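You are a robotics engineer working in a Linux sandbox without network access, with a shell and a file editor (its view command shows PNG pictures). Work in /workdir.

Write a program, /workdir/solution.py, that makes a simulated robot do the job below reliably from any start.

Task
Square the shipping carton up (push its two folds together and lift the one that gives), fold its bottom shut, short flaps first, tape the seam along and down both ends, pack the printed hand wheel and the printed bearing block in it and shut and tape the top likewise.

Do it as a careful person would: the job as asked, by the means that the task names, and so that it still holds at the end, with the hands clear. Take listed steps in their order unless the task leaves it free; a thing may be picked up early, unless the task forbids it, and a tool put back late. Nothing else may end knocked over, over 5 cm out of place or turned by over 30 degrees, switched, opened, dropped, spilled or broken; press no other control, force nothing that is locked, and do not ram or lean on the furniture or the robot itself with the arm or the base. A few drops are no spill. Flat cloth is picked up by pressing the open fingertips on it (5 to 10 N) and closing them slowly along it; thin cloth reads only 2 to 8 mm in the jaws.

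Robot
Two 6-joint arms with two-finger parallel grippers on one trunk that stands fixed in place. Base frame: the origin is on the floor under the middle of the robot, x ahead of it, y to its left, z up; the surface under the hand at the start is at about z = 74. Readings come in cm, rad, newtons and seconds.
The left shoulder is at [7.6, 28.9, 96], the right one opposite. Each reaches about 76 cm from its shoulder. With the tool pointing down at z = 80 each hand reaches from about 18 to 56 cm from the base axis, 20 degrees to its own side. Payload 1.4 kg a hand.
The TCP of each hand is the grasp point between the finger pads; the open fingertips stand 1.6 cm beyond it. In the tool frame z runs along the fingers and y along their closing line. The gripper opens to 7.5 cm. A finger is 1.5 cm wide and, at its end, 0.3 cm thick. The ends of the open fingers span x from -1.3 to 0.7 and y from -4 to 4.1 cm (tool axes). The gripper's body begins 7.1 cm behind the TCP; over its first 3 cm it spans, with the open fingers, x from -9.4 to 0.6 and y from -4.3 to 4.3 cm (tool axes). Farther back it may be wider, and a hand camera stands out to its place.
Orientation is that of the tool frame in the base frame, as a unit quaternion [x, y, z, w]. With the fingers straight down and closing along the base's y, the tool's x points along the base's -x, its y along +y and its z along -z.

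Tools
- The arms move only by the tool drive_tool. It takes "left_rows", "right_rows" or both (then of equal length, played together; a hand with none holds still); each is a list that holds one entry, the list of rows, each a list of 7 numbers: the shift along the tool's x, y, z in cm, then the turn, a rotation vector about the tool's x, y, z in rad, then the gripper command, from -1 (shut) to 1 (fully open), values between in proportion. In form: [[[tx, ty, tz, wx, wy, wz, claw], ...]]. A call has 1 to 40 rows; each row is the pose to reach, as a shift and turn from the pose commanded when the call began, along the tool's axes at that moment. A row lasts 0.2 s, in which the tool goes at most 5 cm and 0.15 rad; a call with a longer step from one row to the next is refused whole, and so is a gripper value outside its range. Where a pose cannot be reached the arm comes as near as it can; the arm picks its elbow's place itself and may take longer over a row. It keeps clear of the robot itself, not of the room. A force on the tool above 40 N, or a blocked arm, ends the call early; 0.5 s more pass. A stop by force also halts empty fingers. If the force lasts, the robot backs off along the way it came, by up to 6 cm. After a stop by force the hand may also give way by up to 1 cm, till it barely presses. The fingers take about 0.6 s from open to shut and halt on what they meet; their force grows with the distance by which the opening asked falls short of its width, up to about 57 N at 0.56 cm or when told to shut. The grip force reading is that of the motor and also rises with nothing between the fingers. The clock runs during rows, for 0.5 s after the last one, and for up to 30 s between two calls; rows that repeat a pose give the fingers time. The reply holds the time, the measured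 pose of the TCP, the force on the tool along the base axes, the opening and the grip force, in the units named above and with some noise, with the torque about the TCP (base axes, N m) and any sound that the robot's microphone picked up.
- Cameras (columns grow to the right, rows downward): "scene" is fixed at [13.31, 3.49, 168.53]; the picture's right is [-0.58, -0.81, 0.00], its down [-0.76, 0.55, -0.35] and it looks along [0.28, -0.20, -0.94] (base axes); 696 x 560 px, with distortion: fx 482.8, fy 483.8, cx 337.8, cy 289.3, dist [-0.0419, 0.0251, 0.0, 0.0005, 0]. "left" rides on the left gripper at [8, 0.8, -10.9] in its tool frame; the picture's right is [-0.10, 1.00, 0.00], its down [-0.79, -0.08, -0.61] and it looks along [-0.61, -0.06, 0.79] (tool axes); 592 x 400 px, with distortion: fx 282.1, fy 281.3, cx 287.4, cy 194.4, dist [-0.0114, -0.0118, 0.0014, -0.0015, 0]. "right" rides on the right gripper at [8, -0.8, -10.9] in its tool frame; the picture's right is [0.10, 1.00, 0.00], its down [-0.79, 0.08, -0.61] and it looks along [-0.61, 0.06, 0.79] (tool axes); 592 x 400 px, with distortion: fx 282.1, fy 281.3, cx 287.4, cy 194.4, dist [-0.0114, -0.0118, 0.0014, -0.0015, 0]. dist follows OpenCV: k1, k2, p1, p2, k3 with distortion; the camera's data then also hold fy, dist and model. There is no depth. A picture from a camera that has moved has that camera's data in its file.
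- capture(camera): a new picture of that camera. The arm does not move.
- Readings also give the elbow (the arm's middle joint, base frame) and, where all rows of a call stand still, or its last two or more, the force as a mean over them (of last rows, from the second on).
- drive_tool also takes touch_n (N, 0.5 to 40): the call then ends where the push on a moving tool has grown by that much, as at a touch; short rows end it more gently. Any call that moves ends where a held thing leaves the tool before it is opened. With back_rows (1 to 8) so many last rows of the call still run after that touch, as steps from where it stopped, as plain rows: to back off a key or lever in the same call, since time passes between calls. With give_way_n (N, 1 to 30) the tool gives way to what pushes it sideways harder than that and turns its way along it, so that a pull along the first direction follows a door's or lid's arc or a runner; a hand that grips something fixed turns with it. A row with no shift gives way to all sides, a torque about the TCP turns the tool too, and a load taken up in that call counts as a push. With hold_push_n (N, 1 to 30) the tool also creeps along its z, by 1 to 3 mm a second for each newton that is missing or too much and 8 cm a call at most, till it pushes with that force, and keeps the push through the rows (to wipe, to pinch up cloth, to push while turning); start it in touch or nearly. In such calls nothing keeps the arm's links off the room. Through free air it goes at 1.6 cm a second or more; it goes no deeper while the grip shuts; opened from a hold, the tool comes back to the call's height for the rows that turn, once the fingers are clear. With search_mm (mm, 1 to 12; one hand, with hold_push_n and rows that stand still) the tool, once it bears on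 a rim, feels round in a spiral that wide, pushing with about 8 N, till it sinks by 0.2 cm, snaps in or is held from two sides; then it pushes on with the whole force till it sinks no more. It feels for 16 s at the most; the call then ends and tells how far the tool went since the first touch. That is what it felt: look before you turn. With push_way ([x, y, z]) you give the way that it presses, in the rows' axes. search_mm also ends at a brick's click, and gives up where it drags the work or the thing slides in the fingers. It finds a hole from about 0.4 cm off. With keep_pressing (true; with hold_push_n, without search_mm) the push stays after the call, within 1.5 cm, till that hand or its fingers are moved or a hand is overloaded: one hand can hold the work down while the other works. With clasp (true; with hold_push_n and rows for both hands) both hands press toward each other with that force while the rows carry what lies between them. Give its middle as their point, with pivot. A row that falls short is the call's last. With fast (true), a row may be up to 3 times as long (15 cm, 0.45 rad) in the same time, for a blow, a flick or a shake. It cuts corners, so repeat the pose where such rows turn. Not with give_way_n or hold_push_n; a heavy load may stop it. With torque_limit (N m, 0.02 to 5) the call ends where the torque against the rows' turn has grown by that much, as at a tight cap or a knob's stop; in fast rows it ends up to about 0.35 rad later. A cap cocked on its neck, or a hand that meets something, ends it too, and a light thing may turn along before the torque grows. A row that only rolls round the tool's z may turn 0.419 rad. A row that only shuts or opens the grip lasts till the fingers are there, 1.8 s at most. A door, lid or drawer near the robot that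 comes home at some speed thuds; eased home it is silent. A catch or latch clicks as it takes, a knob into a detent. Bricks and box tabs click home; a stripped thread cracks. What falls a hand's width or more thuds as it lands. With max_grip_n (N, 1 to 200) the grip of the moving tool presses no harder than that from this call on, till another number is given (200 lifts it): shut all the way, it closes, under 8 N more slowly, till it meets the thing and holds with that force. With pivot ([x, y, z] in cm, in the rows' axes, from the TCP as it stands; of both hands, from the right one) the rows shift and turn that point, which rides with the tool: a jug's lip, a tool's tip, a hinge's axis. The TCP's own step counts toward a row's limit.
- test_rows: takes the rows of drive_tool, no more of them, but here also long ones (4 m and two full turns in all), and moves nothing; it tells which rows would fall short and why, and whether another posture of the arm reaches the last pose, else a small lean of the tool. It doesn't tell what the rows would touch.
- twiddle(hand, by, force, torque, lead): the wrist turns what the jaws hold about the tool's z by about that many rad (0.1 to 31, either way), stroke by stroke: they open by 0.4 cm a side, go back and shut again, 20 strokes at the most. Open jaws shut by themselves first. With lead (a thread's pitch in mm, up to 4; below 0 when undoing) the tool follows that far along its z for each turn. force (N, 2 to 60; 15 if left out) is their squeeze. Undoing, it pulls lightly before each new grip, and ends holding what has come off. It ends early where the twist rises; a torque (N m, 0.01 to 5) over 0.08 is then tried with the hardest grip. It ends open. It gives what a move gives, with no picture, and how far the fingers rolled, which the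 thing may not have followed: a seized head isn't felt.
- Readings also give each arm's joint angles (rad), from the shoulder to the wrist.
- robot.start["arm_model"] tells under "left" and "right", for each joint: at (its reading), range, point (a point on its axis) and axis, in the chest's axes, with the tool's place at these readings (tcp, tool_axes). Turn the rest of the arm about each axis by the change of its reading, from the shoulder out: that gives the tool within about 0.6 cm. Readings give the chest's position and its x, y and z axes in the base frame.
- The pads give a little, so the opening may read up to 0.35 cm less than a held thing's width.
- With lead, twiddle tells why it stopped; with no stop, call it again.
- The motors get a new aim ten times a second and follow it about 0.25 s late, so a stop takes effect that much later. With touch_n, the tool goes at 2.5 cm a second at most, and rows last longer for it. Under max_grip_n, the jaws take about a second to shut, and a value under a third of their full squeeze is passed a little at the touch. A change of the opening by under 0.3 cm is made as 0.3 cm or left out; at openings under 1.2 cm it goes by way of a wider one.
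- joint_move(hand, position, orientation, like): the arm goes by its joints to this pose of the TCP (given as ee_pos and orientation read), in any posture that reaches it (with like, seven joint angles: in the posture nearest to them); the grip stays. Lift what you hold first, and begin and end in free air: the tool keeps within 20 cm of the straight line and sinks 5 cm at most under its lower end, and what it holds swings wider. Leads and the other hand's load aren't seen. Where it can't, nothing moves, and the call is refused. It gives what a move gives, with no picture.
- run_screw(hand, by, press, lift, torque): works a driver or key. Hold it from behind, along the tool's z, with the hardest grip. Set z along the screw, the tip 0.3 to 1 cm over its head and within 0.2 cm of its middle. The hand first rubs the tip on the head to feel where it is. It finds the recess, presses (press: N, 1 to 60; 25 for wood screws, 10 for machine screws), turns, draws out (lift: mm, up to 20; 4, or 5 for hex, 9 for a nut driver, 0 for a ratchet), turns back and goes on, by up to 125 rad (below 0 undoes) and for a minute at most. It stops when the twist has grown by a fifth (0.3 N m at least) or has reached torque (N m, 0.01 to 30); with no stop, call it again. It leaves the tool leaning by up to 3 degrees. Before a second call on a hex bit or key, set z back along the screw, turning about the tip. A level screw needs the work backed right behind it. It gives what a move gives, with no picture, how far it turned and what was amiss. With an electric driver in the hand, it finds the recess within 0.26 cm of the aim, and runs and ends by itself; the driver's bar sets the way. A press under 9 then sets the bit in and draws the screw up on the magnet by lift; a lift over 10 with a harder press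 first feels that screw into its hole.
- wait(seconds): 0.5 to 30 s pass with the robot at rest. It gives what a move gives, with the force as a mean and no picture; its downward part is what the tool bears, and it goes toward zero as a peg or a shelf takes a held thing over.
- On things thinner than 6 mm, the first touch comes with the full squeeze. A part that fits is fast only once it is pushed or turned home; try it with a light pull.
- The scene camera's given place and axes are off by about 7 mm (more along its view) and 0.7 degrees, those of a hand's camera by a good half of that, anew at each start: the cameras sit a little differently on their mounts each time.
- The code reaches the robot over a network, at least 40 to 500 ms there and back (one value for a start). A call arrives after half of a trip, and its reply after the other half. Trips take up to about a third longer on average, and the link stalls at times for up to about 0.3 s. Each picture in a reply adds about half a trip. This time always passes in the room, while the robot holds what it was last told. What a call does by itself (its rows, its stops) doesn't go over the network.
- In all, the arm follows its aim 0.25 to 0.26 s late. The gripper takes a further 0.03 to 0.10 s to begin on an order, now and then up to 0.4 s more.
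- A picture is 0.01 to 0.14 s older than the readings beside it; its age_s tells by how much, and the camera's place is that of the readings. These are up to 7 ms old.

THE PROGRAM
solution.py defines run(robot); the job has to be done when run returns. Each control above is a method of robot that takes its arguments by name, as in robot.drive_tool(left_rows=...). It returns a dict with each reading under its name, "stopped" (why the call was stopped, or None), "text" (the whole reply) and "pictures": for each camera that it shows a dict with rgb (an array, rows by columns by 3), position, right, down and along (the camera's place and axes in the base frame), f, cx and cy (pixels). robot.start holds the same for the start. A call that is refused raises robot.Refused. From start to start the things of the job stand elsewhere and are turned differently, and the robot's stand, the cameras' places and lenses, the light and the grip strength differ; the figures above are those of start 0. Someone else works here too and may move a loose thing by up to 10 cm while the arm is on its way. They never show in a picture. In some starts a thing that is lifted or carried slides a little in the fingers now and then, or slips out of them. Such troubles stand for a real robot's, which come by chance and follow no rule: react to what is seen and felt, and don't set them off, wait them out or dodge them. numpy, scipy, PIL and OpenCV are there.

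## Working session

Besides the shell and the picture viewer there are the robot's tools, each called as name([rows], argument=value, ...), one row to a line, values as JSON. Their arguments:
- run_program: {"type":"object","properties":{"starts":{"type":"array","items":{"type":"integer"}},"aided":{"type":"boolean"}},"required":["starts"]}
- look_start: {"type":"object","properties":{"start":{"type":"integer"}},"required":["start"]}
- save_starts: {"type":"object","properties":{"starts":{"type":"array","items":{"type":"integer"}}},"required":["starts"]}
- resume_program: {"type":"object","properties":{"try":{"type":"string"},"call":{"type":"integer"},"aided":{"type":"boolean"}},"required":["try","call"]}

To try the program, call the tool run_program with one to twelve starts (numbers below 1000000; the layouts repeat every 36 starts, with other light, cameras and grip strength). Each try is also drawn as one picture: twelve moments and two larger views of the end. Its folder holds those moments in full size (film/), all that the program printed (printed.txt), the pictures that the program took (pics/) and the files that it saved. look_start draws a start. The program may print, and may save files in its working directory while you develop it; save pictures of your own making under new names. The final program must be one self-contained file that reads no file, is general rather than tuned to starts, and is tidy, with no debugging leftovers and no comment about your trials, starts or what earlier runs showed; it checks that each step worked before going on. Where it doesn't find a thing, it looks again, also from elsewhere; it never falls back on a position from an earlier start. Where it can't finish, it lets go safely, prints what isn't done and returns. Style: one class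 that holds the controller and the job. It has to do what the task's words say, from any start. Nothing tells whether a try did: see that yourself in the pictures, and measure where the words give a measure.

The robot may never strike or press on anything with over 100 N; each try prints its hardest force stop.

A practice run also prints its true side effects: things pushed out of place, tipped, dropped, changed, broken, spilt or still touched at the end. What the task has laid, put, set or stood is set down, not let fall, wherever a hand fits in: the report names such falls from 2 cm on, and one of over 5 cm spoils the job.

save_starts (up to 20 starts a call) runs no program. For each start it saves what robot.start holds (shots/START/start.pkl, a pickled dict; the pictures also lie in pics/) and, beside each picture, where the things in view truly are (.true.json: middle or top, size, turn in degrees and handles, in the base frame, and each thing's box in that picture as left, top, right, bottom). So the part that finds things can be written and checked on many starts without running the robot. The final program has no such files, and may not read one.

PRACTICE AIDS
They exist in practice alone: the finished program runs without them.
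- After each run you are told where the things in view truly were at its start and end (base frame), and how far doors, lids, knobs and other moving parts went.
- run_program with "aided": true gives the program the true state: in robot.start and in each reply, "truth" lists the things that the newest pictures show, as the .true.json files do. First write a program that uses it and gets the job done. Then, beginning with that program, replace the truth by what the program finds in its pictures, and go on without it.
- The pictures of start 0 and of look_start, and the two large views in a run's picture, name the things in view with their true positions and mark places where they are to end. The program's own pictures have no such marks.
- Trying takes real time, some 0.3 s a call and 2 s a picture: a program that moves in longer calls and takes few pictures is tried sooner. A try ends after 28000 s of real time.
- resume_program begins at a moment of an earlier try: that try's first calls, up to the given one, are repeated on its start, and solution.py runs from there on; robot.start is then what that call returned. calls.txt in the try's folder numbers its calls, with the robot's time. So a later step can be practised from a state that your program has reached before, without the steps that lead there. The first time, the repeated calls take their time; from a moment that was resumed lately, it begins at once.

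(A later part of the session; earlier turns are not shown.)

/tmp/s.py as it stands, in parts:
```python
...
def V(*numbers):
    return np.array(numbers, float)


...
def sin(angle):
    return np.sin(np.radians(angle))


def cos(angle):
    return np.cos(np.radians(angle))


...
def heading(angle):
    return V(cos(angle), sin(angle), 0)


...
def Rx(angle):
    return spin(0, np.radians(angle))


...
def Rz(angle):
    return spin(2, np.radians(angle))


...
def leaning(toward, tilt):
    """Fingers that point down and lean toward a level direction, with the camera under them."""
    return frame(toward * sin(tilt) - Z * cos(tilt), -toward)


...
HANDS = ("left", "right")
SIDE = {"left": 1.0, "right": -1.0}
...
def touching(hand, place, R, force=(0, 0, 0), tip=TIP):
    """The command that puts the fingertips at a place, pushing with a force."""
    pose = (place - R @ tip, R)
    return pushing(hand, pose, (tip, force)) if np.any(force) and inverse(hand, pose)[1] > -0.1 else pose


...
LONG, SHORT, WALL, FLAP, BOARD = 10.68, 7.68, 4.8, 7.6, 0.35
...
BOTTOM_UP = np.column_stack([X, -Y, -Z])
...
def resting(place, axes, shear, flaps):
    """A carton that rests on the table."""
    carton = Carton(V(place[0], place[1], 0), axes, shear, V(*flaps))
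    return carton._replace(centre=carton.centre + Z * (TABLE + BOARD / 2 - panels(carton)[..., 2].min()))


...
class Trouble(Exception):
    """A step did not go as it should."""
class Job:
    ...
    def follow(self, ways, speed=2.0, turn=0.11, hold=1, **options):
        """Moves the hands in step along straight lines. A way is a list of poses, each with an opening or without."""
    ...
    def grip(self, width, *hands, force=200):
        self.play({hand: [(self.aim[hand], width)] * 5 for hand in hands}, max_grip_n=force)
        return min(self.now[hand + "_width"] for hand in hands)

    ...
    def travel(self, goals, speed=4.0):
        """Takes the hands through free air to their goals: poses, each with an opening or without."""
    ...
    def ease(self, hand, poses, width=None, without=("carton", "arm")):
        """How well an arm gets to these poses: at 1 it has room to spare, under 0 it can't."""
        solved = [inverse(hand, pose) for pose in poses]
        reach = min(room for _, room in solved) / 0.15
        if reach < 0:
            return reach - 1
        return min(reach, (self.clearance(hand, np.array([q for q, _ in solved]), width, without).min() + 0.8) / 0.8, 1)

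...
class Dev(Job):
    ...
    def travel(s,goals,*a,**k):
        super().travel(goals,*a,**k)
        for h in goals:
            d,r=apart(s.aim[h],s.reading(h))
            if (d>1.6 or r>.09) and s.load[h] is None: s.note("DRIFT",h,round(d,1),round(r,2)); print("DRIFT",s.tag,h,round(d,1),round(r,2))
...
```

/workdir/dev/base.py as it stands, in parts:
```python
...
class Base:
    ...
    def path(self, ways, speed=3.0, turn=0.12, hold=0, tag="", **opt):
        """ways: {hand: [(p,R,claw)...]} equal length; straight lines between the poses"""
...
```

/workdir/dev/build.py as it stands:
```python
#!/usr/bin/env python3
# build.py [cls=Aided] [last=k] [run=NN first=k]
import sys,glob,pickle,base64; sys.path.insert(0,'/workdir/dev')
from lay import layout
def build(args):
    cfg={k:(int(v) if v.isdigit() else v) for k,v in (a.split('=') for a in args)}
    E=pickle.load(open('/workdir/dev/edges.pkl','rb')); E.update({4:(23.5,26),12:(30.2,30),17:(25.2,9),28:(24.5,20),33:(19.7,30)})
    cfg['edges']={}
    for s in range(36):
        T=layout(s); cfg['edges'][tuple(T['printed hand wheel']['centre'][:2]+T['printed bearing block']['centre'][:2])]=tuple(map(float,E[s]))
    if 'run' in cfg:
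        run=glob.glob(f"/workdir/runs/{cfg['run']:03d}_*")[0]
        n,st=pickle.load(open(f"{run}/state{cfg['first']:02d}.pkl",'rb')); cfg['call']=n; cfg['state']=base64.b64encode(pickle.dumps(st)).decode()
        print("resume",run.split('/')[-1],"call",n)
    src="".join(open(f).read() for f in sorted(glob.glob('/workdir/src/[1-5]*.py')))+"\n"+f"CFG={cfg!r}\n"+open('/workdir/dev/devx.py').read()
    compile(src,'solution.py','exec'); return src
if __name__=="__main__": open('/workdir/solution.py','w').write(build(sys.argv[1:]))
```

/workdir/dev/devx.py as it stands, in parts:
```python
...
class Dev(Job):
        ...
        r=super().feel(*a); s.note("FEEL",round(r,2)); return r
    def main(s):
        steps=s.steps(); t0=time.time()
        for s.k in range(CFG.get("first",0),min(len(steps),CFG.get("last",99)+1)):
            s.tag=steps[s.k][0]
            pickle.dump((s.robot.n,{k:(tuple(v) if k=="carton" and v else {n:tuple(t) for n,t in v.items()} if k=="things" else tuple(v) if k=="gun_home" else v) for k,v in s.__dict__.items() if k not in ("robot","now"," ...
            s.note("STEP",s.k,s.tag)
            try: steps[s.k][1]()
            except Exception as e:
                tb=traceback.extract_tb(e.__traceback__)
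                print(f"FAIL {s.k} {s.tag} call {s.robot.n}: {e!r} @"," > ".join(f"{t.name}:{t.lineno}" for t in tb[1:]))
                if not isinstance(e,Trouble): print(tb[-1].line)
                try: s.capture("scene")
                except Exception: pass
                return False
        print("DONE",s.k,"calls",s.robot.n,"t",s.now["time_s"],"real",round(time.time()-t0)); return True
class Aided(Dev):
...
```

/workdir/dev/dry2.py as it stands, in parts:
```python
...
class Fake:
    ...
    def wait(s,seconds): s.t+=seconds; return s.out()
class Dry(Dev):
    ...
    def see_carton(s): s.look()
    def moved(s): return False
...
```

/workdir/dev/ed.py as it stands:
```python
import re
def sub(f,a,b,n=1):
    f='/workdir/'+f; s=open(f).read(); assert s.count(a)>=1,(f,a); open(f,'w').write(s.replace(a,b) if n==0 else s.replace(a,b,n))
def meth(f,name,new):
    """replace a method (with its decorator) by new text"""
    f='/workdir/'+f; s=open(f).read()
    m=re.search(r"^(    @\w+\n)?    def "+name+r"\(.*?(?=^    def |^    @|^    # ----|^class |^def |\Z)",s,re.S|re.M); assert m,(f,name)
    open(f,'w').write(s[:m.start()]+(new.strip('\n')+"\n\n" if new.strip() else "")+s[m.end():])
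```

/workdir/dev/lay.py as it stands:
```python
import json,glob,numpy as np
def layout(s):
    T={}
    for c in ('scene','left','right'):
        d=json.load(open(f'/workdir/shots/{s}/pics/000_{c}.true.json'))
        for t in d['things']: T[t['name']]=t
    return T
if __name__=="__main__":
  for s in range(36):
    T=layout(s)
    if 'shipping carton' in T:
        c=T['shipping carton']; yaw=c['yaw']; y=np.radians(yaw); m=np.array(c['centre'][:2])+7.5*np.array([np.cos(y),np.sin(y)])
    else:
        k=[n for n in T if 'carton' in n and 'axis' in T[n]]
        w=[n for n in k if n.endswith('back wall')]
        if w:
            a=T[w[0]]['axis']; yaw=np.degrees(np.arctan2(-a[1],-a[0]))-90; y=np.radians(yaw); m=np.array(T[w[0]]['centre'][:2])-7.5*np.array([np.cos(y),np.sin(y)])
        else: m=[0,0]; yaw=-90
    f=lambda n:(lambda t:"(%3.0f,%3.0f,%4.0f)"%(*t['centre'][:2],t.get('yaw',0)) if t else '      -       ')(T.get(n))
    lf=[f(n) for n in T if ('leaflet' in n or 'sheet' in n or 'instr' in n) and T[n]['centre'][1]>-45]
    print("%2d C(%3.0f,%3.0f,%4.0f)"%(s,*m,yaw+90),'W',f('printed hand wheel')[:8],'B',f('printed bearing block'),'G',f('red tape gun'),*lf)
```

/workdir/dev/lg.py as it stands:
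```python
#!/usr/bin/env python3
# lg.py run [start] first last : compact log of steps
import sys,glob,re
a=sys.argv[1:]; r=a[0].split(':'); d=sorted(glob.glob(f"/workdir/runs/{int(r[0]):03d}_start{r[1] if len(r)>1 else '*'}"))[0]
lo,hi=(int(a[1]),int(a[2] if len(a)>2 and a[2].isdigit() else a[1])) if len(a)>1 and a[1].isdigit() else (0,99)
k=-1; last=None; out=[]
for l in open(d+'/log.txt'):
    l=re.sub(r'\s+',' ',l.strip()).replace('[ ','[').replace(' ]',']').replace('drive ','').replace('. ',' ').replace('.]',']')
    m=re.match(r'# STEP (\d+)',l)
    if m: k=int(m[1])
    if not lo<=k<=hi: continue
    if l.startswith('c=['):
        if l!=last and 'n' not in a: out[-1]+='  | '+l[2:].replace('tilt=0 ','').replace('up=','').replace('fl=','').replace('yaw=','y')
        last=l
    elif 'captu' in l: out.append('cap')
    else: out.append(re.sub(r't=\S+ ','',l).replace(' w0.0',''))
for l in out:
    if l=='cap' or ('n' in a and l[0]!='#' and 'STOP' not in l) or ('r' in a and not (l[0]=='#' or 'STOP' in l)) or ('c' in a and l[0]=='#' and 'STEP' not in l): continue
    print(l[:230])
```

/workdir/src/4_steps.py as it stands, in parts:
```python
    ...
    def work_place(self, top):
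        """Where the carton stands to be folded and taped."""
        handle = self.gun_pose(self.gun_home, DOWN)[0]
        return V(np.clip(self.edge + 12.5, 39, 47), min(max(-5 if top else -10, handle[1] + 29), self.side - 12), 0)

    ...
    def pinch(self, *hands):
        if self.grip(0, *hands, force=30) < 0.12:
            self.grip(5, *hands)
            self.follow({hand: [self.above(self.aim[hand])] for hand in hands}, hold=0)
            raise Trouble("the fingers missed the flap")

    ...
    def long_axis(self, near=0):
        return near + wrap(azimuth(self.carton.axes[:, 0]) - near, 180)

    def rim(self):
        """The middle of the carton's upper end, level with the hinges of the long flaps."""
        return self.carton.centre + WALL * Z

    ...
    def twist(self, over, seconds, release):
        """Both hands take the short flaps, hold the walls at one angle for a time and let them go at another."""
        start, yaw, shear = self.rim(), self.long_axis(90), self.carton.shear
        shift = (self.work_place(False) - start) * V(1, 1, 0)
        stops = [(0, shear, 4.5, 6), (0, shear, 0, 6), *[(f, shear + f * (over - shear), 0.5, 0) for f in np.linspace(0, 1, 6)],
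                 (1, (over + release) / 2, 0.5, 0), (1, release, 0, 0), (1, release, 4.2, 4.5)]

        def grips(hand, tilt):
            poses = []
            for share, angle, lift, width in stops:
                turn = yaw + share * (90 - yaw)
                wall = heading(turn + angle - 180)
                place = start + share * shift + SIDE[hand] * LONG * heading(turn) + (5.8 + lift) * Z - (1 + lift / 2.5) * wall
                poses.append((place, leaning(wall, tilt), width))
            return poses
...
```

```bash
cd /workdir; python3 - <<'E'
import sys,re; sys.path.insert(0,'dev')
from ed import *
sub('src/4_steps.py','turn = yaw + share * (90 - yaw)\n','turn = yaw + share * (90 - yaw) - 0.6 * max(angle - 92, 0)\n')
sub('src/4_steps.py','shift = (self.work_place(False) - start) * V(1, 1, 0)\n        stops','shift = (np.minimum(self.work_place(False), V(45, 99, 0)) - start) * V(1, 1, 0)\n        stops')
E
time python3 dev/dry2.py | sed 's/DONE 22 calls//; s/real [0-9]*//'; python3 dev/build.py run=55 first=5 last=8
```

```text
0 w[34.  3.]>[32.  7.]r2 b[46.  3.]>[46.  8.]r2  257 t 679.8  
1 w[37.  8.]>[36. 10.]r2 b[39.  0.]>[46.  8.]r2  259 t 687.2  
2 b[36. 21.]>[32. 23.]r2  251 t 694.2  12tumble:rq4=-0.02 20tape:rleaf=-0.35
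3 b[42.  3.]>[54.  6.]r2 w[31.  0.]>[32.  6.]r1  258 t 683.9  
4 w[36. 18.]>[33. 18.]r2 b[45. 17.]>[52. 20.]r2  258 t 734.5  12tumble:rtrunk=-1.08 12tumble:rq4=-0.09
5 w[30.  2.]>[30.  6.]r2 b[54. -5.]>[53.  6.]r2  259 t 687.4  
6 w[46.  1.]>[49.  7.]r2 b[37. -2.]>[34.  8.]r2  260 t 689.9  
7 b[48.  9.]>[51. 12.]r2  251 t 681.2  14pack w:ltrunk=-0.19
8 b[44.  4.]>[36. 11.]r2  250 t 668.5  
9 b[46. 10.]>[52. 12.]r2 w[36.  9.]>[33. 11.]r2  259 t 683.6  
10 w[59.  1.]>[54. 10.]r5  249 t 666.8  20tape:arms=-0.13
11 w[44.  3.]>[38.  7.]r2 FAIL 13 pack block call 139: Trouble('the block is out of reach') @ <lambda>:1088 > pack:566 > store:44 > store:539 > pick:500 
12   243 t 664.4  
13 b[54.  8.]>[54. 12.]r2  250 t 671.9  
14   242 t 656.3  
15   244 t 668.5  
16 b[32.  2.]>[32.  7.]r1  252 t 692.5  
17 w[38.  2.]>[32.  6.]r1  252 t 692.5  
18   238 t 656.8  
19 w[46.  7.]>[50.  8.]r2 b[32. -2.]>[32.  8.]r3  262 t 693.7  
20 b[36.  4.]>[62.  3.]r3 w[ 49. -10.]>[32.  5.]r-0  259 t 693.4  
21 b[55. 13.]>[56. 18.]r3 w[32.  1.]>[30. 18.]r2  257 t 678.2  
22   243 t 662.6  20tape:arms=-0.56
23   241 t 653.0  
24 b[68. -1.]>[41. 11.]r3  253 t 698.6  20tape:arms=-0.35
25 w[38.  5.]>[36.  8.]r2  251 t 684.4  
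26 b[47. -2.]>[53.  6.]r2 w[34. -6.]>[32.  6.]r2  251 t 671.0  
27 w[33.  9.]>[33. 13.]r2  251 t 678.0  
28 b[41. 10.]>[32. 12.]r2  253 t 684.0  
29 b[43. 17.]>[43. 21.]r2  250 t 672.1  
30 b[41.  3.]>[38. 11.]r2  250 t 665.3  
31 b[48.  8.]>[52. 14.]r2  250 t 662.7  
32 w[37.  5.]>[33.  8.]r2  251 t 678.4  
33   243 t 662.0  20tape:rleaf=-1.52
34 w[37.  2.]>[35.  7.]r2 b[55. -5.]>[52.  8.]r2  260 t 692.5  
35 w[50.  3.]>[52.  7.]r3 b[43.  2.]>[36.  8.]r2  262 t 703.7  
resume 055_start27 call 37
real	1m42.673s
user	3m16.352s
sys	0m1.053s
```

resume_program(try="055_start27", call=37, aided=true)

```text
start 27: the program ran to its end; ended at 219 s after 27 calls; force stops 0; side effects: none; picture: runs/056_start27/film.png
truly, at the start (base frame, cm): shipping carton middle [43.2, -5.5, 74.2], turned -90.0 degrees; printed hand wheel middle [33.0, 9.2, 75.5], turned 38.0 degrees; shipping carton inside top [39.0, -5.5, 81.8], turned -90.0 degrees; printed bearing block middle [57.3, 16.7, 75.7], turned 49.0 degrees; shipping carton back bottom flap middle [34.6, -20.5, 75.1], turned to 0.0 degrees (shut 90.0, open 0.0); shipping carton front bottom flap middle [34.6, -5.5, 74.2], turned to 0.0 degrees (shut 90.0, open 0.0); shipping carton left bottom flap middle [35.0, -2.5, 74.8], turned to 0.0 degrees (shut 90.0, open 0.0); shipping carton back wall middle [43.2, -20.5, 75.1], turned to 178.0 degrees (shut 90.0, open 0.0); shipping carton left wall middle [43.2, -2.5, 74.8], turned to 2.0 degrees (shut 90.0, open 0.0); shipping carton back top flap middle [51.8, -20.5, 75.1], turned to 0.0 degrees (shut 90.0, open 0.0); shipping carton front top flap middle [51.8, -5.5, 74.2], turned to 0.0 degrees (shut 90.0, open 0.0); shipping carton left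 top flap middle [51.4, -2.5, 74.8], turned to 0.0 degrees (shut 90.0, open 0.0); red tape gun middle [46.6, -44.1, 76.9], turned 10.0 degrees
truly, at the end (base frame, cm): shipping carton middle [30.1, -13.5, 86.4], turned -25.0 degrees; printed hand wheel middle [33.2, 12.2, 75.5], turned 5.0 degrees; shipping carton inside top [33.4, -6.6, 90.6], turned -25.0 degrees; printed bearing block middle [57.3, 16.7, 75.7], turned 49.0 degrees; shipping carton front bottom flap middle [30.8, -12.1, 94.7], turned to 24.7 degrees (shut 90.0, open 0.0); shipping carton left bottom flap middle [25.6, -3.2, 94.6], turned to -5.9 degrees (shut 90.0, open 0.0); shipping carton right bottom flap middle [45.1, -12.6, 94.6], turned to 1.4 degrees (shut 90.0, open 0.0); shipping carton back bottom flap middle [40.9, -2.6, 95.0], turned to -0.4 degrees (shut 90.0, open 0.0); shipping carton left wall middle [25.9, -3.4, 86.4], turned to 70.2 degrees (shut 90.0, open 0.0); shipping carton right wall middle [45.2, -12.7, 86.4], turned to 70.2 degrees (shut 90.0, open 0.0); shipping carton back wall middle [40.9, -2.6, 86.4], turned to 109.8 degrees (shut 90.0, open 0.0); shipping carton front top flap middle [30.2, -13.4, 77.8], turned to 2.3 degrees (shut 90.0, open 0.0); shipping carton left top flap middle [25.8, -3.4, 78.2], turned to -1.4 degrees (shut 90.0, open 0.0); shipping carton right top flap middle [45.2, -12.7, 78.2], turned to -0.0 degrees (shut 90.0, open 0.0); shipping carton back top flap middle [40.9, -2.6, 77.8], turned to -0.3 degrees (shut 90.0, open 0.0); red tape gun middle [46.7, -44.4, 76.9], turned 9.0 degrees
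truly, parts that move: shipping carton back bottom flap turns from 90 (shut) to 0 (open) degrees: 0 at the start, -12.3 to 6.9 on the way, -0.4 at the end; shipping carton front bottom flap turns from 90 (shut) to 0 (open) degrees: 0 at the start, -7 to 56.7 on the way, 24.7 at the end; shipping carton left bottom flap turns from 90 (shut) to 0 (open) degrees: 0 at the start, -16.1 to 7.6 on the way, -5.9 at the end; shipping carton back wall turns from 90 (shut) to 0 (open) degrees: 178 at the start, 56.2 to 178 on the way, 109.8 at the end; shipping carton left wall turns from 90 (shut) to 0 (open) degrees: 2 at the start, 2 to 123.8 on the way, 70.2 at the end; shipping carton back top flap turns from 90 (shut) to 0 (open) degrees: 0 at the start, -1.1 to 2 on the way, -0.3 at the end; shipping carton front top flap turns from 90 (shut) to 0 (open) degrees: 0 at the start, -13.8 to 11.1 on the way, 2.3 at the end; shipping carton left top flap turns from 90 (shut) to 0 (open) degrees: 0 at the start, -2.1 to 0 on the way, -1.4 at the end
FAIL 7 turn back call 63: Trouble('the fingers missed the flap') @ <lambda>:1084 > turn:779 > pinch:737
```

```bash
cd /workdir; python3 dev/lg.py 56 c
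```

```text
# STEP 5 square
[38] l17 [40.5 3.9 101.9] F[-2.6 1.6 -1.9] w6.05 r17 [38 -17.2 101.6] F[2 1.5 1.3] w5.96  | [41.3 -8.6 86.4] -t y83 sh=52 0 0 -1 1|-1 1 0 0
[40] l5 [41.7 2.6 97.4] F[0 -0.7 1.2] w6.05 r5 [39.2 -18.5 97.2] F[1.2 1.2 0.1] w5.96
[41] l5 [41.8 2.5 97.4] F[1.4 -2.1 1.6] w0.28 r5 [39.3 -18.3 97.2] F[1.7 0.3 0.9] w0.28  | [41.2 -8.7 86.4] -t y83 sh=51 5 -1 1 1|-1 1 0 0
[42] l17 [41.8 -0.4 97.6] F[-1.9 2.8 -1] w0.28 r17 [34 -20.4 97.7] F[3.3 1.5 1] w0.28  | [38.3 -10.7 86.8] -t y71 tilt=1 sh=123 4 -1 1 -0|-1 1 0 0
[43] wait t=149.1  | [38.3 -10.8 86.8] -t y71 tilt=1 sh=123 4 -1 1 -0|-1 1 0 0
[44] wait t=172.2  | [38.3 -10.8 86.7] -t y70 tilt=1 sh=124 4 -1 1 -0|-1 1 0 0
[45] l8 [38.1 0.5 97.3] F[0.7 0.6 0.9] w0.28 r8 [38.3 -20.7 97.3] F[-2.3 0.1 -0.8] w0.28  | [38.8 -10.5 86.5] -t y92 sh=87 3 -1 1 -0|-1 1 0 0
[46] l5 [38.1 0.6 97.3] F[-2 2.4 -0.9] w4.51 r5 [38 -20.7 97.1] F[-2 0.2 -1.2] w4.45  | [38.9 -10.5 86.4] -t y93 sh=86 1 -1 1 -0|-1 1 0 0
[47] l4 [36.4 0.6 101.3] F[-1.1 2.9 -2] w4.51 r4 [36.4 -20.7 101.2] F[0.3 -0.7 -1.7] w4.45
[48] l8 [36.9 21.6 98] F[-4.1 1.5 -0.7] w4.51 r8 [29.9 -29.8 98.1] F[-0.3 0.2 1.1] w4.45  | [38.9 -10.6 86.4] -t y93 sh=86 1 -1 1 -0|-1 1 0 0
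# STEP 6 fold short
[50] l17 [38.1 5.3 97.9] F[2.2 0.5 -0.3] w1.51 r17 [39.4 -26.5 97.8] F[1.3 0.3 1.2] w1.46  | [38.9 -10.5 86.4] -t y93 sh=86 1 -1 1 -0|-1 1 0 0
[52] l25 [37.8 -1.1 90.3] F[-1.1 1.8 17.6] w1.48 r25 [39 -19 90.3] F[-2.4 -5 23.2] w1.51  | [38.3 -10.8 86.3] -t y150 tilt=2 sh=13 8 -7 3 -2|-1 -14 -1 2
[53] wait t=195.4
[54] l14 [38.4 1 98.4] F[3.1 -2.1 0.1] w1.51 r14 [39.2 -22.2 98.4] F[-2.9 1.2 -1.4] w1.46  | [37.8 -7.6 86.5] -t y152 tilt=2 sh=44 1 -1 1 -0|-1 -1 -1 -1
[55] l12 [46.6 19 98] F[-1.3 0.4 -0.5] w1.51  | [38 -7.3 86.4] -t y152 sh=43 1 -1 1 -0|-1 -1 -1 -1
# STEP 7 turn back
[57] l10 [30.1 48.1 97] F[0.2 -0.3 0.5] w1.51
[58] r21 [30.8 -11.9 102] F[0.8 -0.2 1.5] w4.84
[60] r5 [33.9 -10.4 98.9] F[-4.4 2.6 18.6] w4.87  | [38.8 -7.2 86.4] -t y148 sh=54 -16 31 1 -0|-1 2 -1 2
[61] r5 [32.5 -12.8 97.9] F[-1.5 0.6 6.5]  | [34.1 -9.4 87.7] -t y147 tilt=18 sh=81 -9 57 1 -0|-2 11 -0 -0
[62] r5 [32.6 -12.7 98] F[-1.1 -0.2 -0.7] w4.98  | [37 -7.1 87.1] -t y147 tilt=6 sh=71 -6 26 1 -0|-2 2 -0 -0
[63] r3 [31.4 -12.4 103.4] F[-0.9 -2.7 -3.2] w4.98  | [35.5 -8 86.4] -t y154 sh=70 -6 25 1 -0|-1 2 -0 -0
```

```bash
cd /workdir; python3 dev/build.py run=56 first=6 last=6 chunk=2
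```

```text
resume 056_start27 call 49
```

resume_program(try="056_start27", call=49, aided=true)

```text
start 27: the program ran to its end; ended at 213 s after 25 calls; force stops 0; side effects: none; picture: runs/057_start27/film.png
truly, at the start (base frame, cm): shipping carton middle [43.2, -5.5, 74.2], turned -90.0 degrees; printed hand wheel middle [33.0, 9.2, 75.5], turned 38.0 degrees; shipping carton inside top [39.0, -5.5, 81.8], turned -90.0 degrees; printed bearing block middle [57.3, 16.7, 75.7], turned 49.0 degrees; shipping carton back bottom flap middle [34.6, -20.5, 75.1], turned to 0.0 degrees (shut 90.0, open 0.0); shipping carton front bottom flap middle [34.6, -5.5, 74.2], turned to 0.0 degrees (shut 90.0, open 0.0); shipping carton left bottom flap middle [35.0, -2.5, 74.8], turned to 0.0 degrees (shut 90.0, open 0.0); shipping carton back wall middle [43.2, -20.5, 75.1], turned to 178.0 degrees (shut 90.0, open 0.0); shipping carton left wall middle [43.2, -2.5, 74.8], turned to 2.0 degrees (shut 90.0, open 0.0); shipping carton back top flap middle [51.8, -20.5, 75.1], turned to 0.0 degrees (shut 90.0, open 0.0); shipping carton front top flap middle [51.8, -5.5, 74.2], turned to 0.0 degrees (shut 90.0, open 0.0); shipping carton left top flap middle [51.4, -2.5, 74.8], turned to 0.0 degrees (shut 90.0, open 0.0); red tape gun middle [46.6, -44.1, 76.9], turned 10.0 degrees
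truly, at the end (base frame, cm): shipping carton middle [30.5, -9.7, 86.4], turned -28.0 degrees; printed hand wheel middle [33.2, 12.2, 75.5], turned 5.0 degrees; printed bearing block middle [57.3, 16.7, 75.7], turned 49.0 degrees; shipping carton right bottom flap middle [47.1, -12.7, 94.6], turned to 1.4 degrees (shut 90.0, open 0.0); shipping carton front bottom flap middle [30.4, -9.8, 95.0], turned to -1.2 degrees (shut 90.0, open 0.0); shipping carton right wall middle [47.2, -12.8, 86.4], turned to 42.0 degrees (shut 90.0, open 0.0); shipping carton back bottom flap middle [45.2, -5.7, 95.0], turned to -0.3 degrees (shut 90.0, open 0.0); shipping carton back wall middle [45.2, -5.7, 86.4], turned to 138.0 degrees (shut 90.0, open 0.0); shipping carton left bottom flap middle [28.5, -2.7, 94.6], turned to 1.4 degrees (shut 90.0, open 0.0); shipping carton right top flap middle [47.2, -12.8, 78.2], turned to -0.7 degrees (shut 90.0, open 0.0); shipping carton left wall middle [28.5, -2.6, 86.4], turned to 42.0 degrees (shut 90.0, open 0.0); shipping carton front top flap middle [30.4, -9.8, 77.8], turned to -1.8 degrees (shut 90.0, open 0.0); shipping carton back top flap middle [45.2, -5.6, 77.8], turned to -1.1 degrees (shut 90.0, open 0.0); shipping carton left top flap middle [28.5, -2.5, 78.2], turned to -1.3 degrees (shut 90.0, open 0.0); red tape gun middle [46.7, -44.4, 76.9], turned 9.0 degrees; carton leaflet middle [76.6, -15.0, 87.3], turned -90.0 degrees
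truly, parts that move: shipping carton back bottom flap turns from 90 (shut) to 0 (open) degrees: 0 at the start, -3.2 to 1.3 on the way, -0.3 at the end; shipping carton front bottom flap turns from 90 (shut) to 0 (open) degrees: 0 at the start, -5.8 to 0 on the way, -1.2 at the end; shipping carton left bottom flap turns from 90 (shut) to 0 (open) degrees: 0 at the start, 0 to 6.4 on the way, 1.4 at the end; shipping carton back wall turns from 90 (shut) to 0 (open) degrees: 178 at the start, 56.2 to 178 on the way, 138 at the end; shipping carton left wall turns from 90 (shut) to 0 (open) degrees: 2 at the start, 2 to 123.8 on the way, 42 at the end; shipping carton back top flap turns from 90 (shut) to 0 (open) degrees: 0 at the start, -2.6 to 1.6 on the way, -1.1 at the end; shipping carton front top flap turns from 90 (shut) to 0 (open) degrees: 0 at the start, -15.2 to 1.3 on the way, -1.8 at the end; shipping carton left top flap turns from 90 (shut) to 0 (open) degrees: 0 at the start, -1.4 to 0 on the way, -1.3 at the end
DONE 6 calls 74 t 212.8 real 33
```

```bash
cd /workdir; python3 dev/lg.py 57 c | head -20
```

```text
# STEP 6 fold short
[50] l17 [38.1 5.3 97.9] F[-0.8 0.2 -0.7] w1.51 r17 [39.4 -26.5 97.8] F[1 0.4 1] w1.46  | [38.9 -10.5 86.4] -t y93 sh=86 1 -1 1 -0|-1 1 0 0
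[52] l2 [38 3.9 98] F[-1.4 -0.2 0.3] w1.51 r2 [39.3 -24.9 97.7] F[0.2 0.9 -1.3] w1.46  | [38.8 -10.5 86.4] -t y93 sh=86 1 -1 1 -0|-1 1 0 0
[53] l2 [38.1 2.4 98] F[-3.2 1.7 -0.8] w1.51 r2 [39.2 -23.5 97.7] F[2.2 -0.8 1.2] w1.46  | [38.8 -10.9 86.4] -t y93 sh=84 1 -1 1 -0|-1 1 0 0
[54] l2 [38.3 1 98] F[-1.6 2.4 -1.4] w1.51 r2 [39.1 -22.1 97.7] F[3 -3 1] w1.46  | [39 -11 86.4] -t y112 sh=67 5 -1 5 -0|-1 1 0 0
[55] l2 [38.3 -0.7 97.6] F[-0.9 2.2 0.1] w1.51 r2 [39 -20.4 97.6] F[-1.4 -1.3 -0.3] w1.46  | [39 -11.1 86.4] -t y129 sh=49 5 -1 5 -1|-1 1 0 0
[56] l2 [38.3 -1.9 96.8] F[-4.4 4.1 -1.7] w1.48 r2 [38.9 -19.1 96.8] F[1.7 -2.2 1.5] w1.46  | [39.5 -11.4 86.4] -t y138 sh=40 3 -1 1 -1|-1 1 0 0
[57] l2 [38.3 -2.7 95.9] F[-1.2 2.2 -0.4] w1.51 r2 [39 -17.7 96.4] F[2.2 -1.2 4.1] w1.46  | [39.2 -11.1 86.4] -t y141 sh=31 3 -1 1 -1|-1 -1 0 0
[58] l2 [38.3 -3.2 94.5] F[-4.4 4.8 0.1] w1.51 r2 [39 -17.6 94.7] F[1 -2.5 1.9] w1.46  | [38.6 -11.1 86.4] -t y145 sh=27 4 -2 2 -1|-1 -0 0 0
[59] l2 [38.1 -3 93.2] F[2.7 0 4.1] w1.48 r2 [38.7 -17.7 93.4] F[2.7 -1.8 6.3] w1.46  | [38.1 -11.2 86.4] -t y148 sh=25 4 -2 4 -2|-1 -0 0 0
[60] l2 [38 -2.3 92] F[0.5 0.9 4.5] w1.48 r2 [38.8 -18.2 92.1] F[2.8 -0.5 4.5] w1.46  | [37.9 -11.1 86.4] -t y150 sh=23 5 -3 4 -3|-1 -0 0 0
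[61] l2 [38 -2.2 91.6] F[-1.5 4.9 13.1] w1.48 r2 [38.9 -18.5 91.6] F[0.9 -4.2 13] w1.48  | [38 -11.1 86.4] -t y150 sh=21 5 -4 4 -3|-1 -2 0 -1
[62] l2 [38 -1.4 90.7] F[-1.4 3.6 10] w1.48 r2 [39.2 -18.8 90.9] F[-1.6 -4.6 15.7] w1.51  | [38.1 -11 86.4] -t y151 sh=14 6 -5 4 -3|-1 -7 0 -2
[63] l2 [37.9 -1.1 90.4] F[-0.3 2.2 17] w1.48 r2 [39.1 -18.9 90.3] F[-1 -4.7 23.4] w1.51  | [38.3 -10.7 86.3] -t y152 tilt=2 sh=13 6 -6 3 -2|-1 -14 -1 2
[64] l1 [37.9 -1.1 90.3] F[-0.8 1.8 16.3] w1.48 r1 [39.1 -18.9 90.3] F[0.1 -4.7 24.4] w1.51
[65] wait t=202.7  | [38.3 -10.7 86.3] -t y152 tilt=2 sh=12 6 -6 3 -2|-1 -14 -1 2
[66] l2 [37.9 -1.8 90.4] F[3.1 2.4 12.4] w1.48 r2 [39.4 -18.6 90.7] F[-3 -4.8 18] w1.51  | [38.2 -10.8 86.3] -t y151 tilt=3 sh=11 6 -6 3 -2|-1 -15 -1 0
[67] l2 [37.9 -2.1 90.6] F[-4.9 4.5 0.1] w1.51 r2 [39.4 -18.2 91] F[-1.6 -2.3 3.5] w1.51  | [37.9 -11.2 86.4] -t y153 tilt=1 sh=10 6 -6 3 -3|-1 -6 -1 -3
[68] l2 [38 -3 92] F[2.8 -1.1 -0.3] w1.51 r2 [39.2 -18 92] F[0.2 -1.8 -0.5] w1.46  | [37.8 -11.2 86.4] -t y152 tilt=1 sh=16 2 -2 2 -2|-1 -2 -1 -1
[69] l2 [38.2 -3.1 94] F[3.8 -2 1.2] w1.51 r2 [39 -18 93.9] F[0.3 -0.2 -1.7] w1.46  | [38.1 -10.5 86.7] -t y152 tilt=4 sh=27 2 -1 2 -1|-1 -2 -1 -1
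```

```bash
cd /workdir; python3 - <<'E'
import sys,re; sys.path.insert(0,'dev')
from ed import *
meth('src/4_steps.py','square','''
    def square(self):
        for _ in range(4):
            self.twist()
            if abs(self.carton.shear - 90) < 6:
                return
        raise Trouble("the carton does not stay square")
''')
meth('src/4_steps.py','twist','''
    def twist(self):
        """Both hands take the short flaps, bend the walls past square for a time, and tuck the flaps in at square."""
        start, yaw, shear = self.rim(), self.long_axis(90), self.carton.shear
        shift = (np.minimum(self.work_place(False), V(45, 99, 0)) - start) * V(1, 1, 0)
        over = 140 if shear < 95 else 70
        stops = [(0, shear, 4.5, 6), (0, shear, 0, 6), *[(f, shear + f * (over - shear), 0.5, 0) for f in np.linspace(0, 1, 6)],
                 (1, (over + 92) / 2, 0.5, 0), (1, 92, 0, 0)]
        tucks = [(0, 5, 0, 0), (15, 5.3, 0, 8), (30, 5.3, 5, 13), (45, 5, 12, 17), (60, 4.6, 18, 19), (80, 4.3, 22, 21),
                 (100, 4, 22, 22), (70, 4.4, 20, 5), (40, 5.3, 12, 0), (10, 9.5, 5, 0)]

        def grips(hand, tilt):
            poses = []
            for share, angle, lift, width in stops:
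                turn = yaw + share * (90 - yaw) - 0.6 * max(angle - 92, 0)
                wall = heading(turn + angle - 180)
                place = start + share * shift + SIDE[hand] * LONG * heading(turn) + (5.8 + lift) * Z - (1 + lift / 2.5) * wall
                poses.append((place, leaning(wall, tilt), width))
            for angle, radius, bend, moment in tucks:
                inward = -SIDE[hand] * Y
                place = start + shift - LONG * inward - 0.4 * Z + radius * (inward * sin(angle) + Z * cos(angle))
                R = Rx(-SIDE[hand] * bend) @ leaning(X, np.interp(angle, (20, 70), (tilt, 10)))
                force = (inward * cos(angle) - Z * sin(angle)) * moment / radius
                poses.append((*touching(hand, place, R, force, V(0, SIDE[hand] * 1.7, 1.6)), 3.2))
            return poses
        ways = {hand: max((grips(hand, tilt) for tilt in (20, 10, 30, 40)), key=lambda poses: self.ease(hand, poses, 4.5))
                for hand in HANDS}
        self.travel({hand: ways[hand][0] for hand in HANDS})
        if self.moved():
            return self.twist()
        self.follow({hand: ways[hand][1:2] for hand in HANDS}, speed=1.5)
        self.pinch(*HANDS)
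        self.follow({hand: ways[hand][2:8] for hand in HANDS}, speed=1.2, turn=0.1)
        for _ in range(2):
            self.wait(29 if shear < 70 else 8)
        self.follow({hand: ways[hand][8:10] for hand in HANDS}, speed=1.2, turn=0.1, hold=2)
        self.grip(3.2, *HANDS)
        self.follow({hand: ways[hand][10:] for hand in HANDS}, speed=1, hold=0)
        self.carton = resting(start + shift, Rz(90) @ BOTTOM_UP, 90, (50, 0, 0, 0))
        self.see_carton()
''')
E
python3 dev/dry2.py 27 22 4; python3 dev/build.py run=55 first=5 last=8 chunk=4
```

```text
27 w[33.  9.]>[33. 13.]r2 FAIL 5 square call 32: TypeError('Job.twist() takes 1 positional argument but 4 were given') @ square:71
def square(s): s.twist(133,45,91) 
22  FAIL 5 square call 24: TypeError('Job.twist() takes 1 positional argument but 4 were given') @ square:71
def square(s): s.twist(133,45,91) 
4 w[36. 18.]>[33. 18.]r2 b[45. 17.]>[52. 20.]r2 FAIL 5 square call 41: TypeError('Job.twist() takes 1 positional argument but 4 were given') @ square:71
def square(s): s.twist(133,45,91) 
resume 055_start27 call 37
```

resume_program(try="055_start27", call=37, aided=true)

```text
start 27: the program ran to its end; ended at 314 s after 74 calls; force stops 0; side effects: none; picture: runs/058_start27/film.png
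truly, at the start (base frame, cm): shipping carton middle [43.2, -5.5, 74.2], turned -90.0 degrees; printed hand wheel middle [33.0, 9.2, 75.5], turned 38.0 degrees; shipping carton inside top [39.0, -5.5, 81.8], turned -90.0 degrees; printed bearing block middle [57.3, 16.7, 75.7], turned 49.0 degrees; shipping carton back bottom flap middle [34.6, -20.5, 75.1], turned to 0.0 degrees (shut 90.0, open 0.0); shipping carton front bottom flap middle [34.6, -5.5, 74.2], turned to 0.0 degrees (shut 90.0, open 0.0); shipping carton left bottom flap middle [35.0, -2.5, 74.8], turned to 0.0 degrees (shut 90.0, open 0.0); shipping carton back wall middle [43.2, -20.5, 75.1], turned to 178.0 degrees (shut 90.0, open 0.0); shipping carton left wall middle [43.2, -2.5, 74.8], turned to 2.0 degrees (shut 90.0, open 0.0); shipping carton back top flap middle [51.8, -20.5, 75.1], turned to 0.0 degrees (shut 90.0, open 0.0); shipping carton front top flap middle [51.8, -5.5, 74.2], turned to 0.0 degrees (shut 90.0, open 0.0); shipping carton left top flap middle [51.4, -2.5, 74.8], turned to 0.0 degrees (shut 90.0, open 0.0); red tape gun middle [46.6, -44.1, 76.9], turned 10.0 degrees
truly, at the end (base frame, cm): shipping carton middle [42.9, -4.2, 86.4], turned 159.0 degrees; printed hand wheel middle [33.2, 12.2, 75.5], turned 5.0 degrees; shipping carton inside top [40.2, -11.3, 90.6], turned 159.0 degrees; printed bearing block middle [57.3, 16.7, 75.7], turned 49.0 degrees; shipping carton back bottom flap middle [37.9, -15.4, 93.5], turned to 53.3 degrees (shut 90.0, open 0.0); shipping carton back wall middle [36.8, -18.3, 86.4], turned to 92.6 degrees (shut 90.0, open 0.0); shipping carton left bottom flap middle [46.3, -13.5, 90.8], turned to 89.6 degrees (shut 90.0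, open 0.0); shipping carton right bottom flap middle [33.4, -8.9, 90.5], turned to 94.1 degrees (shut 90.0, open 0.0); shipping carton front bottom flap middle [41.8, -7.0, 93.5], turned to 53.3 degrees (shut 90.0, open 0.0); shipping carton left wall middle [49.8, -15.1, 86.4], turned to 87.4 degrees (shut 90.0, open 0.0); shipping carton right wall middle [29.9, -7.4, 86.4], turned to 87.4 degrees (shut 90.0, open 0.0); shipping carton right top flap middle [29.9, -7.4, 78.2], turned to 0.2 degrees (shut 90.0, open 0.0); shipping carton front top flap middle [42.9, -4.2, 77.8], turned to 0.2 degrees (shut 90.0, open 0.0); red tape gun middle [46.7, -44.4, 76.9], turned 9.0 degrees; carton leaflet middle [76.6, -15.0, 87.3], turned -90.0 degrees
truly, parts that move: shipping carton back bottom flap turns from 90 (shut) to 0 (open) degrees: 0 at the start, -3.7 to 90.4 on the way, 53.3 at the end; shipping carton front bottom flap turns from 90 (shut) to 0 (open) degrees: 0 at the start, -3.6 to 90.4 on the way, 53.3 at the end; shipping carton left bottom flap turns from 90 (shut) to 0 (open) degrees: 0 at the start, 0 to 151.4 on the way, 89.6 at the end; shipping carton back wall turns from 90 (shut) to 0 (open) degrees: 178 at the start, 49.4 to 178 on the way, 92.6 at the end; shipping carton left wall turns from 90 (shut) to 0 (open) degrees: 2 at the start, 2 to 130.6 on the way, 87.4 at the end; shipping carton back top flap turns from 90 (shut) to 0 (open) degrees: 0 at the start, 0 to 2.6 on the way, 1.5 at the end; shipping carton front top flap turns from 90 (shut) to 0 (open) degrees: 0 at the start, -0.1 to 1.4 on the way, 0.2 at the end; shipping carton left top flap turns from 90 (shut) to 0 (open) degrees: 0 at the start, -1.4 to 0 on the way, -1.3 at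 the end
DONE 8 calls 111 t 313.5 real 214
```

```bash
cd /workdir; python3 dev/lg.py 58 c | sed 's/ F\[[^]]*\]//g; s/ w[0-9.]*//g' | head -70
```

```text
# STEP 5 square
[38] l17 [40.5 3.8 101.9] r17 [38 -17.2 101.6]  | [41.3 -8.6 86.4] -t y83 sh=52 0 0 -1 1|-1 1 0 0
cap  | [41.3 -8.6 86.4] -t y83 sh=52 - 0 - 1|-1 1 0 0
[40] l4 [41.7 2.6 97.4] r4 [39.2 -18.4 97.3]
[41] l1 [41.7 2.6 97.4] r1 [39.2 -18.4 97.3]
[42] l4 [41.9 2.5 97.4] r4 [39.4 -18.3 97.2]  | [41.3 -8.8 86.4] -t y83 sh=51 - -1 - 1|-1 1 0 0
[43] l1 [41.9 2.5 97.4] r1 [39.4 -18.3 97.2]
[44] l4 [40.8 2.3 97.7] r4 [39.2 -18.6 97.7]  | [40.7 -8.8 86.8] -t y86 sh=61 - -1 - 1|-1 1 0 0
[45] l4 [39.9 1.7 97.7] r4 [39.1 -19.4 97.7]  | [40.1 -9.3 86.8] -t y89 sh=76 - -1 - 1|-1 1 0 0
[46] l4 [40.8 0.7 97.6] r4 [36.3 -20.1 97.7]  | [39.1 -10.1 86.8] -t y80 sh=105 - -1 - 1|-1 1 0 0
[47] l4 [42.3 -0.7 97.7] r4 [33.2 -20.1 97.7]  | [38.2 -10.7 86.7] -t y67 tilt=1 sh=129 - -1 - -1|-1 1 0 0
[48]ait t=158.3  | [38.1 -10.7 86.7] -t y67 sh=130 - -1 - -1|-1 1 0 0
[49]ait t=187.9
[50] l4 [39.4 0.4 97.3] r4 [36.4 -20.7 97.5]  | [38.3 -10.5 86.5] -t y84 tilt=1 sh=102 - -1 - -1|-1 1 0 0
[51] l4 [38 0.6 97.3] r4 [38.4 -20.7 97.3]  | [38.8 -10.5 86.5] -t y93 sh=87 - -1 - -1|-1 1 0 0
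[52] l4 [38 0.7 97.2] r4 [38.1 -20.7 97.2]  | [38.8 -10.4 86.4] -t y93 sh=87 - -1 - -1|-1 1 0 0
[53] l1 [38 0.7 97.2] r1 [38.1 -20.7 97.2]
[54] l4 [38 -1.5 97.4] r4 [38.3 -18.3 97.5]  | [38.8 -10.4 86.4] -t y93 sh=84 - -1 - -1|-1 1 0 0
[55] l4 [38.1 -3.7 96.9] r4 [38.7 -16.5 97]  | [39 -10.3 86.4] -t y93 sh=82 - -3 - -2|-1 -0 0 2
[56] l4 [38.7 -4.9 95.3] r4 [38.6 -15.3 95.1]  | [39 -10.2 86.4] -t y92 sh=86 - -4 - -4|-1 0 0 2
[57] l4 [39.2 -4.6 93.2] r4 [38.8 -15.4 93]  | [39.1 -10.2 86.4] -t y91 sh=87 - -2 - -3|-1 0 0 3
[58] l4 [38.9 -4.5 94.1] r4 [38.6 -15.3 93.9]  | [39 -10.2 86.4] -t y91 sh=87 - -2 - -3|-1 1 0 2
[59] l4 [38.4 -4.2 96.8] r4 [38.5 -15.9 96.8]  | [39 -10.2 86.4] -t y91 sh=87 - -2 - -1|-1 1 0 2
[60] l4 [38.3 -3 100.2] r4 [38.5 -16.9 100.3]
[61] l2 [38.2 -2.6 102] r2 [38.5 -17.4 101.9]
[62] l15 [46.6 19.1 86]
[63] r11 [47.9 -30 98.2]
cap  | [39 -10.2 86.4] -t y91 sh=87 48 -2 49 -1|-1 1 0 2
# STEP 6 fold short
[65] l16 [38.7 5.7 97.8] r16 [39.2 -26 97.8]
[67] l4 [38.6 2.8 97.8] r4 [39.1 -23.2 97.8]
[68] l4 [38.6 -0.6 97.7] r4 [38.9 -20 97.6]
[69] l4 [38.7 -2.6 96] r4 [38.6 -17.9 95.9]  | [39 -10.2 86.4] -t y91 sh=87 54 -2 49 -1|-1 1 0 2
[70] l4 [38.9 -3.4 93.5] r4 [38.6 -16.9 93.6]  | [39 -10.2 86.4] -t y91 sh=87 80 -2 82 -1|-1 1 0 2
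[71] l4 [38.8 -2.5 91.2] r4 [38.5 -17.9 91.2]  | [39 -10.2 86.4] -t y91 sh=87 106 -2 120 -1|-1 1 0 2
[72] l4 [38.4 -0.2 89.3] r4 [38.4 -19.2 89.5]  | [39 -10.2 86.4] -t y91 sh=87 150 -2 158 -1|-1 1 0 2
[73] l1 [38.4 -0.2 89.2] r1 [38.4 -19.2 89.5]
[74]ait t=229.5  | [39 -10.2 86.4] -t y91 sh=87 151 -2 158 -1|-1 1 0 2
[75] l4 [38.6 -2.2 90.7] r4 [38.9 -17.9 90.5]  | [39 -10.2 86.4] -t y92 sh=87 118 -2 134 -1|-1 1 0 2
[76] l4 [38.7 -2.9 94] r4 [39 -17.5 94]  | [39 -10.3 86.4] -t y91 sh=87 98 -2 99 -1|-1 1 0 2
[77] l4 [38.7 -0.1 97.1] r4 [39 -20.2 97.1]
[78] l2 [38.8 1.3 98.3] r2 [39.1 -21.8 98.3]
[79] l12 [46.5 19 98.1]
cap  | [39 -10.3 86.4] -t y91 sh=87 98 -2 99 -1|-1 1 - 2
# STEP 7 turn back
[81] l10 [29.9 47.9 96.9]
[82] r5 [31.4 -14.4 101.9]
[84] r4 [31.2 -12.5 97.6]
[85] r1 [31.2 -12.5 97.5]
[86] r4 [31.3 -12.5 97.5]  | [38.8 -10.4 86.4] -t y91 sh=88 96 2 97 -1|-1 1 - 1
[87] r1 [31.3 -12.5 97.5]
[88] r4 [30.8 -9.3 98.5]  | [38.6 -10.4 86.9] -t y69 tilt=2 sh=87 95 -0 96 -1|-1 1 - 1
[89] r4 [31.9 -6.3 98.5]  | [39 -10.6 86.8] -t y47 tilt=2 sh=87 95 -0 96 -1|-1 1 - 1
[90] r4 [33.8 -3.9 98.5]  | [39.2 -10.8 86.8] -t y25 tilt=2 sh=87 95 -2 96 -1|-1 1 - 1
[91] r4 [36.6 -2.4 98.4]  | [39.4 -10.9 86.9] -t y2 tilt=2 sh=87 95 -2 96 -1|-1 1 - 1
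[92] r4 [39.9 -1.8 97.7]  | [39.8 -10.6 86.4] -t y-19 sh=87 94 -1 94 -1|-1 1 - 1
[93] r2 [39.9 -1.8 97.7]
[94] r4 [39.7 -2 97.5]  | [39.8 -10.6 86.4] -t y-20 sh=87 94 -1 94 -1|-1 1 - 1
[95] r1 [39.7 -2 97.5]
[96] r4 [37.8 -1.4 101.7]
[97] r26 [38 -30 97.9]
cap  | [39.9 -10.6 86.4] -t y-20 sh=87 94 -1 94 -1|- 1 0 1
# STEP 8 fold long
[99] l22 [44.1 1.6 98.3] r22 [35.4 -22.8 98.1]
[101] l4 [43.1 -1.1 98.1] r4 [36.4 -19.9 98.1]  | [39.9 -11.2 86.4] -t y-21 sh=87 94 0 94 -0|- 1 0 1
[102] l4 [42.4 -3.5 97.5] r4 [37.3 -17.7 97.5]  | [39.9 -11.2 86.4] -t y-21 sh=87 94 23 94 22|- 1 0 1
[103] l4 [41.7 -5.4 96] r4 [38 -15.7 96]  | [39.9 -11.1 86.4] -t y-21 sh=87 94 51 94 51|- 1 0 1
[104] l4 [41.5 -6.3 93.4] r4 [38.2 -15 93.4]  | [39.9 -11.2 86.4] -t y-21 sh=88 94 87 94 88|- 0 0 1
[105] l2 [41.6 -6.3 93] r2 [38.5 -14.8 93.1]  | [39.9 -11.2 86.4] -t y-21 sh=88 94 90 94 90|- 0 0 2
[106]ait t=305.5
```

```bash
cd /workdir; sed -i 's/s.twist(133,45,91)/s.twist()/' dev/dry2.py; python3 dev/build.py run=58 first=9
```

```text
Traceback (most recent call last):
  File "/workdir/dev/build.py", line 17, in <module>
    if __name__=="__main__": open('/workdir/solution.py','w').write(build(sys.argv[1:]))
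                                                                    ~~~~~^^^^^^^^^^^^^^
  File "/workdir/dev/build.py", line 13, in build
    n,st=pickle.load(open(f"{run}/state{cfg['first']:02d}.pkl",'rb')); cfg['call']=n; cfg['state']=base64.b64encode(pickle.dumps(st)).decode()
                     ~~~~^^^^^^^^^^^^^^^^^^^^^^^^^^^^^^^^^^^^^^^^^^^
FileNotFoundError: [Errno 2] No such file or directory: '/workdir/runs/058_start27/state09.pkl'
```

resume_program(try="058_start27", call=111, aided=true)

```text
start 27: the program crashed; ended at 314 s after 0 calls; force stops 0; side effects: none; picture: runs/059_start27/film.png
truly, at the start (base frame, cm): shipping carton middle [43.2, -5.5, 74.2], turned -90.0 degrees; printed hand wheel middle [33.0, 9.2, 75.5], turned 38.0 degrees; shipping carton inside top [39.0, -5.5, 81.8], turned -90.0 degrees; printed bearing block middle [57.3, 16.7, 75.7], turned 49.0 degrees; shipping carton back bottom flap middle [34.6, -20.5, 75.1], turned to 0.0 degrees (shut 90.0, open 0.0); shipping carton front bottom flap middle [34.6, -5.5, 74.2], turned to 0.0 degrees (shut 90.0, open 0.0); shipping carton left bottom flap middle [35.0, -2.5, 74.8], turned to 0.0 degrees (shut 90.0, open 0.0); shipping carton back wall middle [43.2, -20.5, 75.1], turned to 178.0 degrees (shut 90.0, open 0.0); shipping carton left wall middle [43.2, -2.5, 74.8], turned to 2.0 degrees (shut 90.0, open 0.0); shipping carton back top flap middle [51.8, -20.5, 75.1], turned to 0.0 degrees (shut 90.0, open 0.0); shipping carton front top flap middle [51.8, -5.5, 74.2], turned to 0.0 degrees (shut 90.0, open 0.0); shipping carton left top flap middle [51.4, -2.5, 74.8], turned to 0.0 degrees (shut 90.0, open 0.0); red tape gun middle [46.6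, -44.1, 76.9], turned 10.0 degrees
truly, at the end (base frame, cm): shipping carton middle [42.9, -4.2, 86.4], turned 159.0 degrees; printed hand wheel middle [33.2, 12.2, 75.5], turned 5.0 degrees; shipping carton inside top [40.2, -11.3, 90.6], turned 159.0 degrees; printed bearing block middle [57.3, 16.7, 75.7], turned 49.0 degrees; shipping carton back bottom flap middle [37.9, -15.4, 93.5], turned to 53.3 degrees (shut 90.0, open 0.0); shipping carton back wall middle [36.8, -18.3, 86.4], turned to 92.6 degrees (shut 90.0, open 0.0); shipping carton left bottom flap middle [46.3, -13.5, 90.8], turned to 89.6 degrees (shut 90.0, open 0.0); shipping carton right bottom flap middle [33.4, -8.9, 90.5], turned to 94.1 degrees (shut 90.0, open 0.0); shipping carton front bottom flap middle [41.8, -7.0, 93.5], turned to 53.3 degrees (shut 90.0, open 0.0); shipping carton left wall middle [49.8, -15.1, 86.4], turned to 87.4 degrees (shut 90.0, open 0.0); shipping carton right wall middle [29.9, -7.4, 86.4], turned to 87.4 degrees (shut 90.0, open 0.0); shipping carton right top flap middle [29.9, -7.4, 78.2], turned to 0.2 degrees (shut 90.0, open 0.0); shipping carton front top flap middle [42.9, -4.2, 77.8], turned to 0.2 degrees (shut 90.0, open 0.0); red tape gun middle [46.7, -44.4, 76.9], turned 9.0 degrees; carton leaflet middle [76.6, -15.0, 87.3], turned -90.0 degrees
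truly, parts that move: shipping carton back bottom flap turns from 90 (shut) to 0 (open) degrees: 0 at the start, -3.7 to 90.4 on the way, 53.3 at the end; shipping carton front bottom flap turns from 90 (shut) to 0 (open) degrees: 0 at the start, -3.6 to 90.4 on the way, 53.3 at the end; shipping carton left bottom flap turns from 90 (shut) to 0 (open) degrees: 0 at the start, 0 to 151.4 on the way, 89.6 at the end; shipping carton back wall turns from 90 (shut) to 0 (open) degrees: 178 at the start, 49.4 to 178 on the way, 92.6 at the end; shipping carton left wall turns from 90 (shut) to 0 (open) degrees: 2 at the start, 2 to 130.6 on the way, 87.4 at the end; shipping carton back top flap turns from 90 (shut) to 0 (open) degrees: 0 at the start, 0 to 2.6 on the way, 1.5 at the end; shipping carton front top flap turns from 90 (shut) to 0 (open) degrees: 0 at the start, -0.1 to 1.4 on the way, 0.2 at the end; shipping carton left top flap turns from 90 (shut) to 0 (open) degrees: 0 at the start, -1.4 to 0 on the way, -1.3 at the end
Traceback (most recent call last):
KeyError: 'run'
```

```bash
cd /workdir; python3 dev/lg.py 59 r | head -70
```

```text
Traceback (most recent call last):
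  File "/workdir/dev/lg.py", line 7, in <module>
    for l in open(d+'/log.txt'):
             ~~~~^^^^^^^^^^^^^^
FileNotFoundError: [Errno 2] No such file or directory: '/workdir/runs/059_start27/log.txt'
```

```bash
cd /workdir; python3 - <<'E'
import sys,re,pickle,numpy as np; sys.path.insert(0,'dev')
from ed import *
sub('dev/build.py',"open('/workdir/solution.py','w').write(build(sys.argv[1:]))","src=build(sys.argv[1:]); open('/workdir/solution.py','w').write(src)")
s=open('dev/devx.py').read()
a=s.index("            pickle.dump((s.robot.n,{k:"); b=s.index("\n",a)
line=s[a:b].strip()
s=s[:a]+"            s.save(s.k)"+s[b:]
s=s.replace("    def main(s):","    def save(s,n):\n        "+line.replace('{s.k:02d}','{n:02d}')+"\n    def main(s):").replace('        print("DONE",s.k','        s.save(s.k+1); print("DONE",s.k')
open('dev/devx.py','w').write(s)
E
python3 dev/build.py run=58 first=8
```

```text
resume 058_start27 call 98
```

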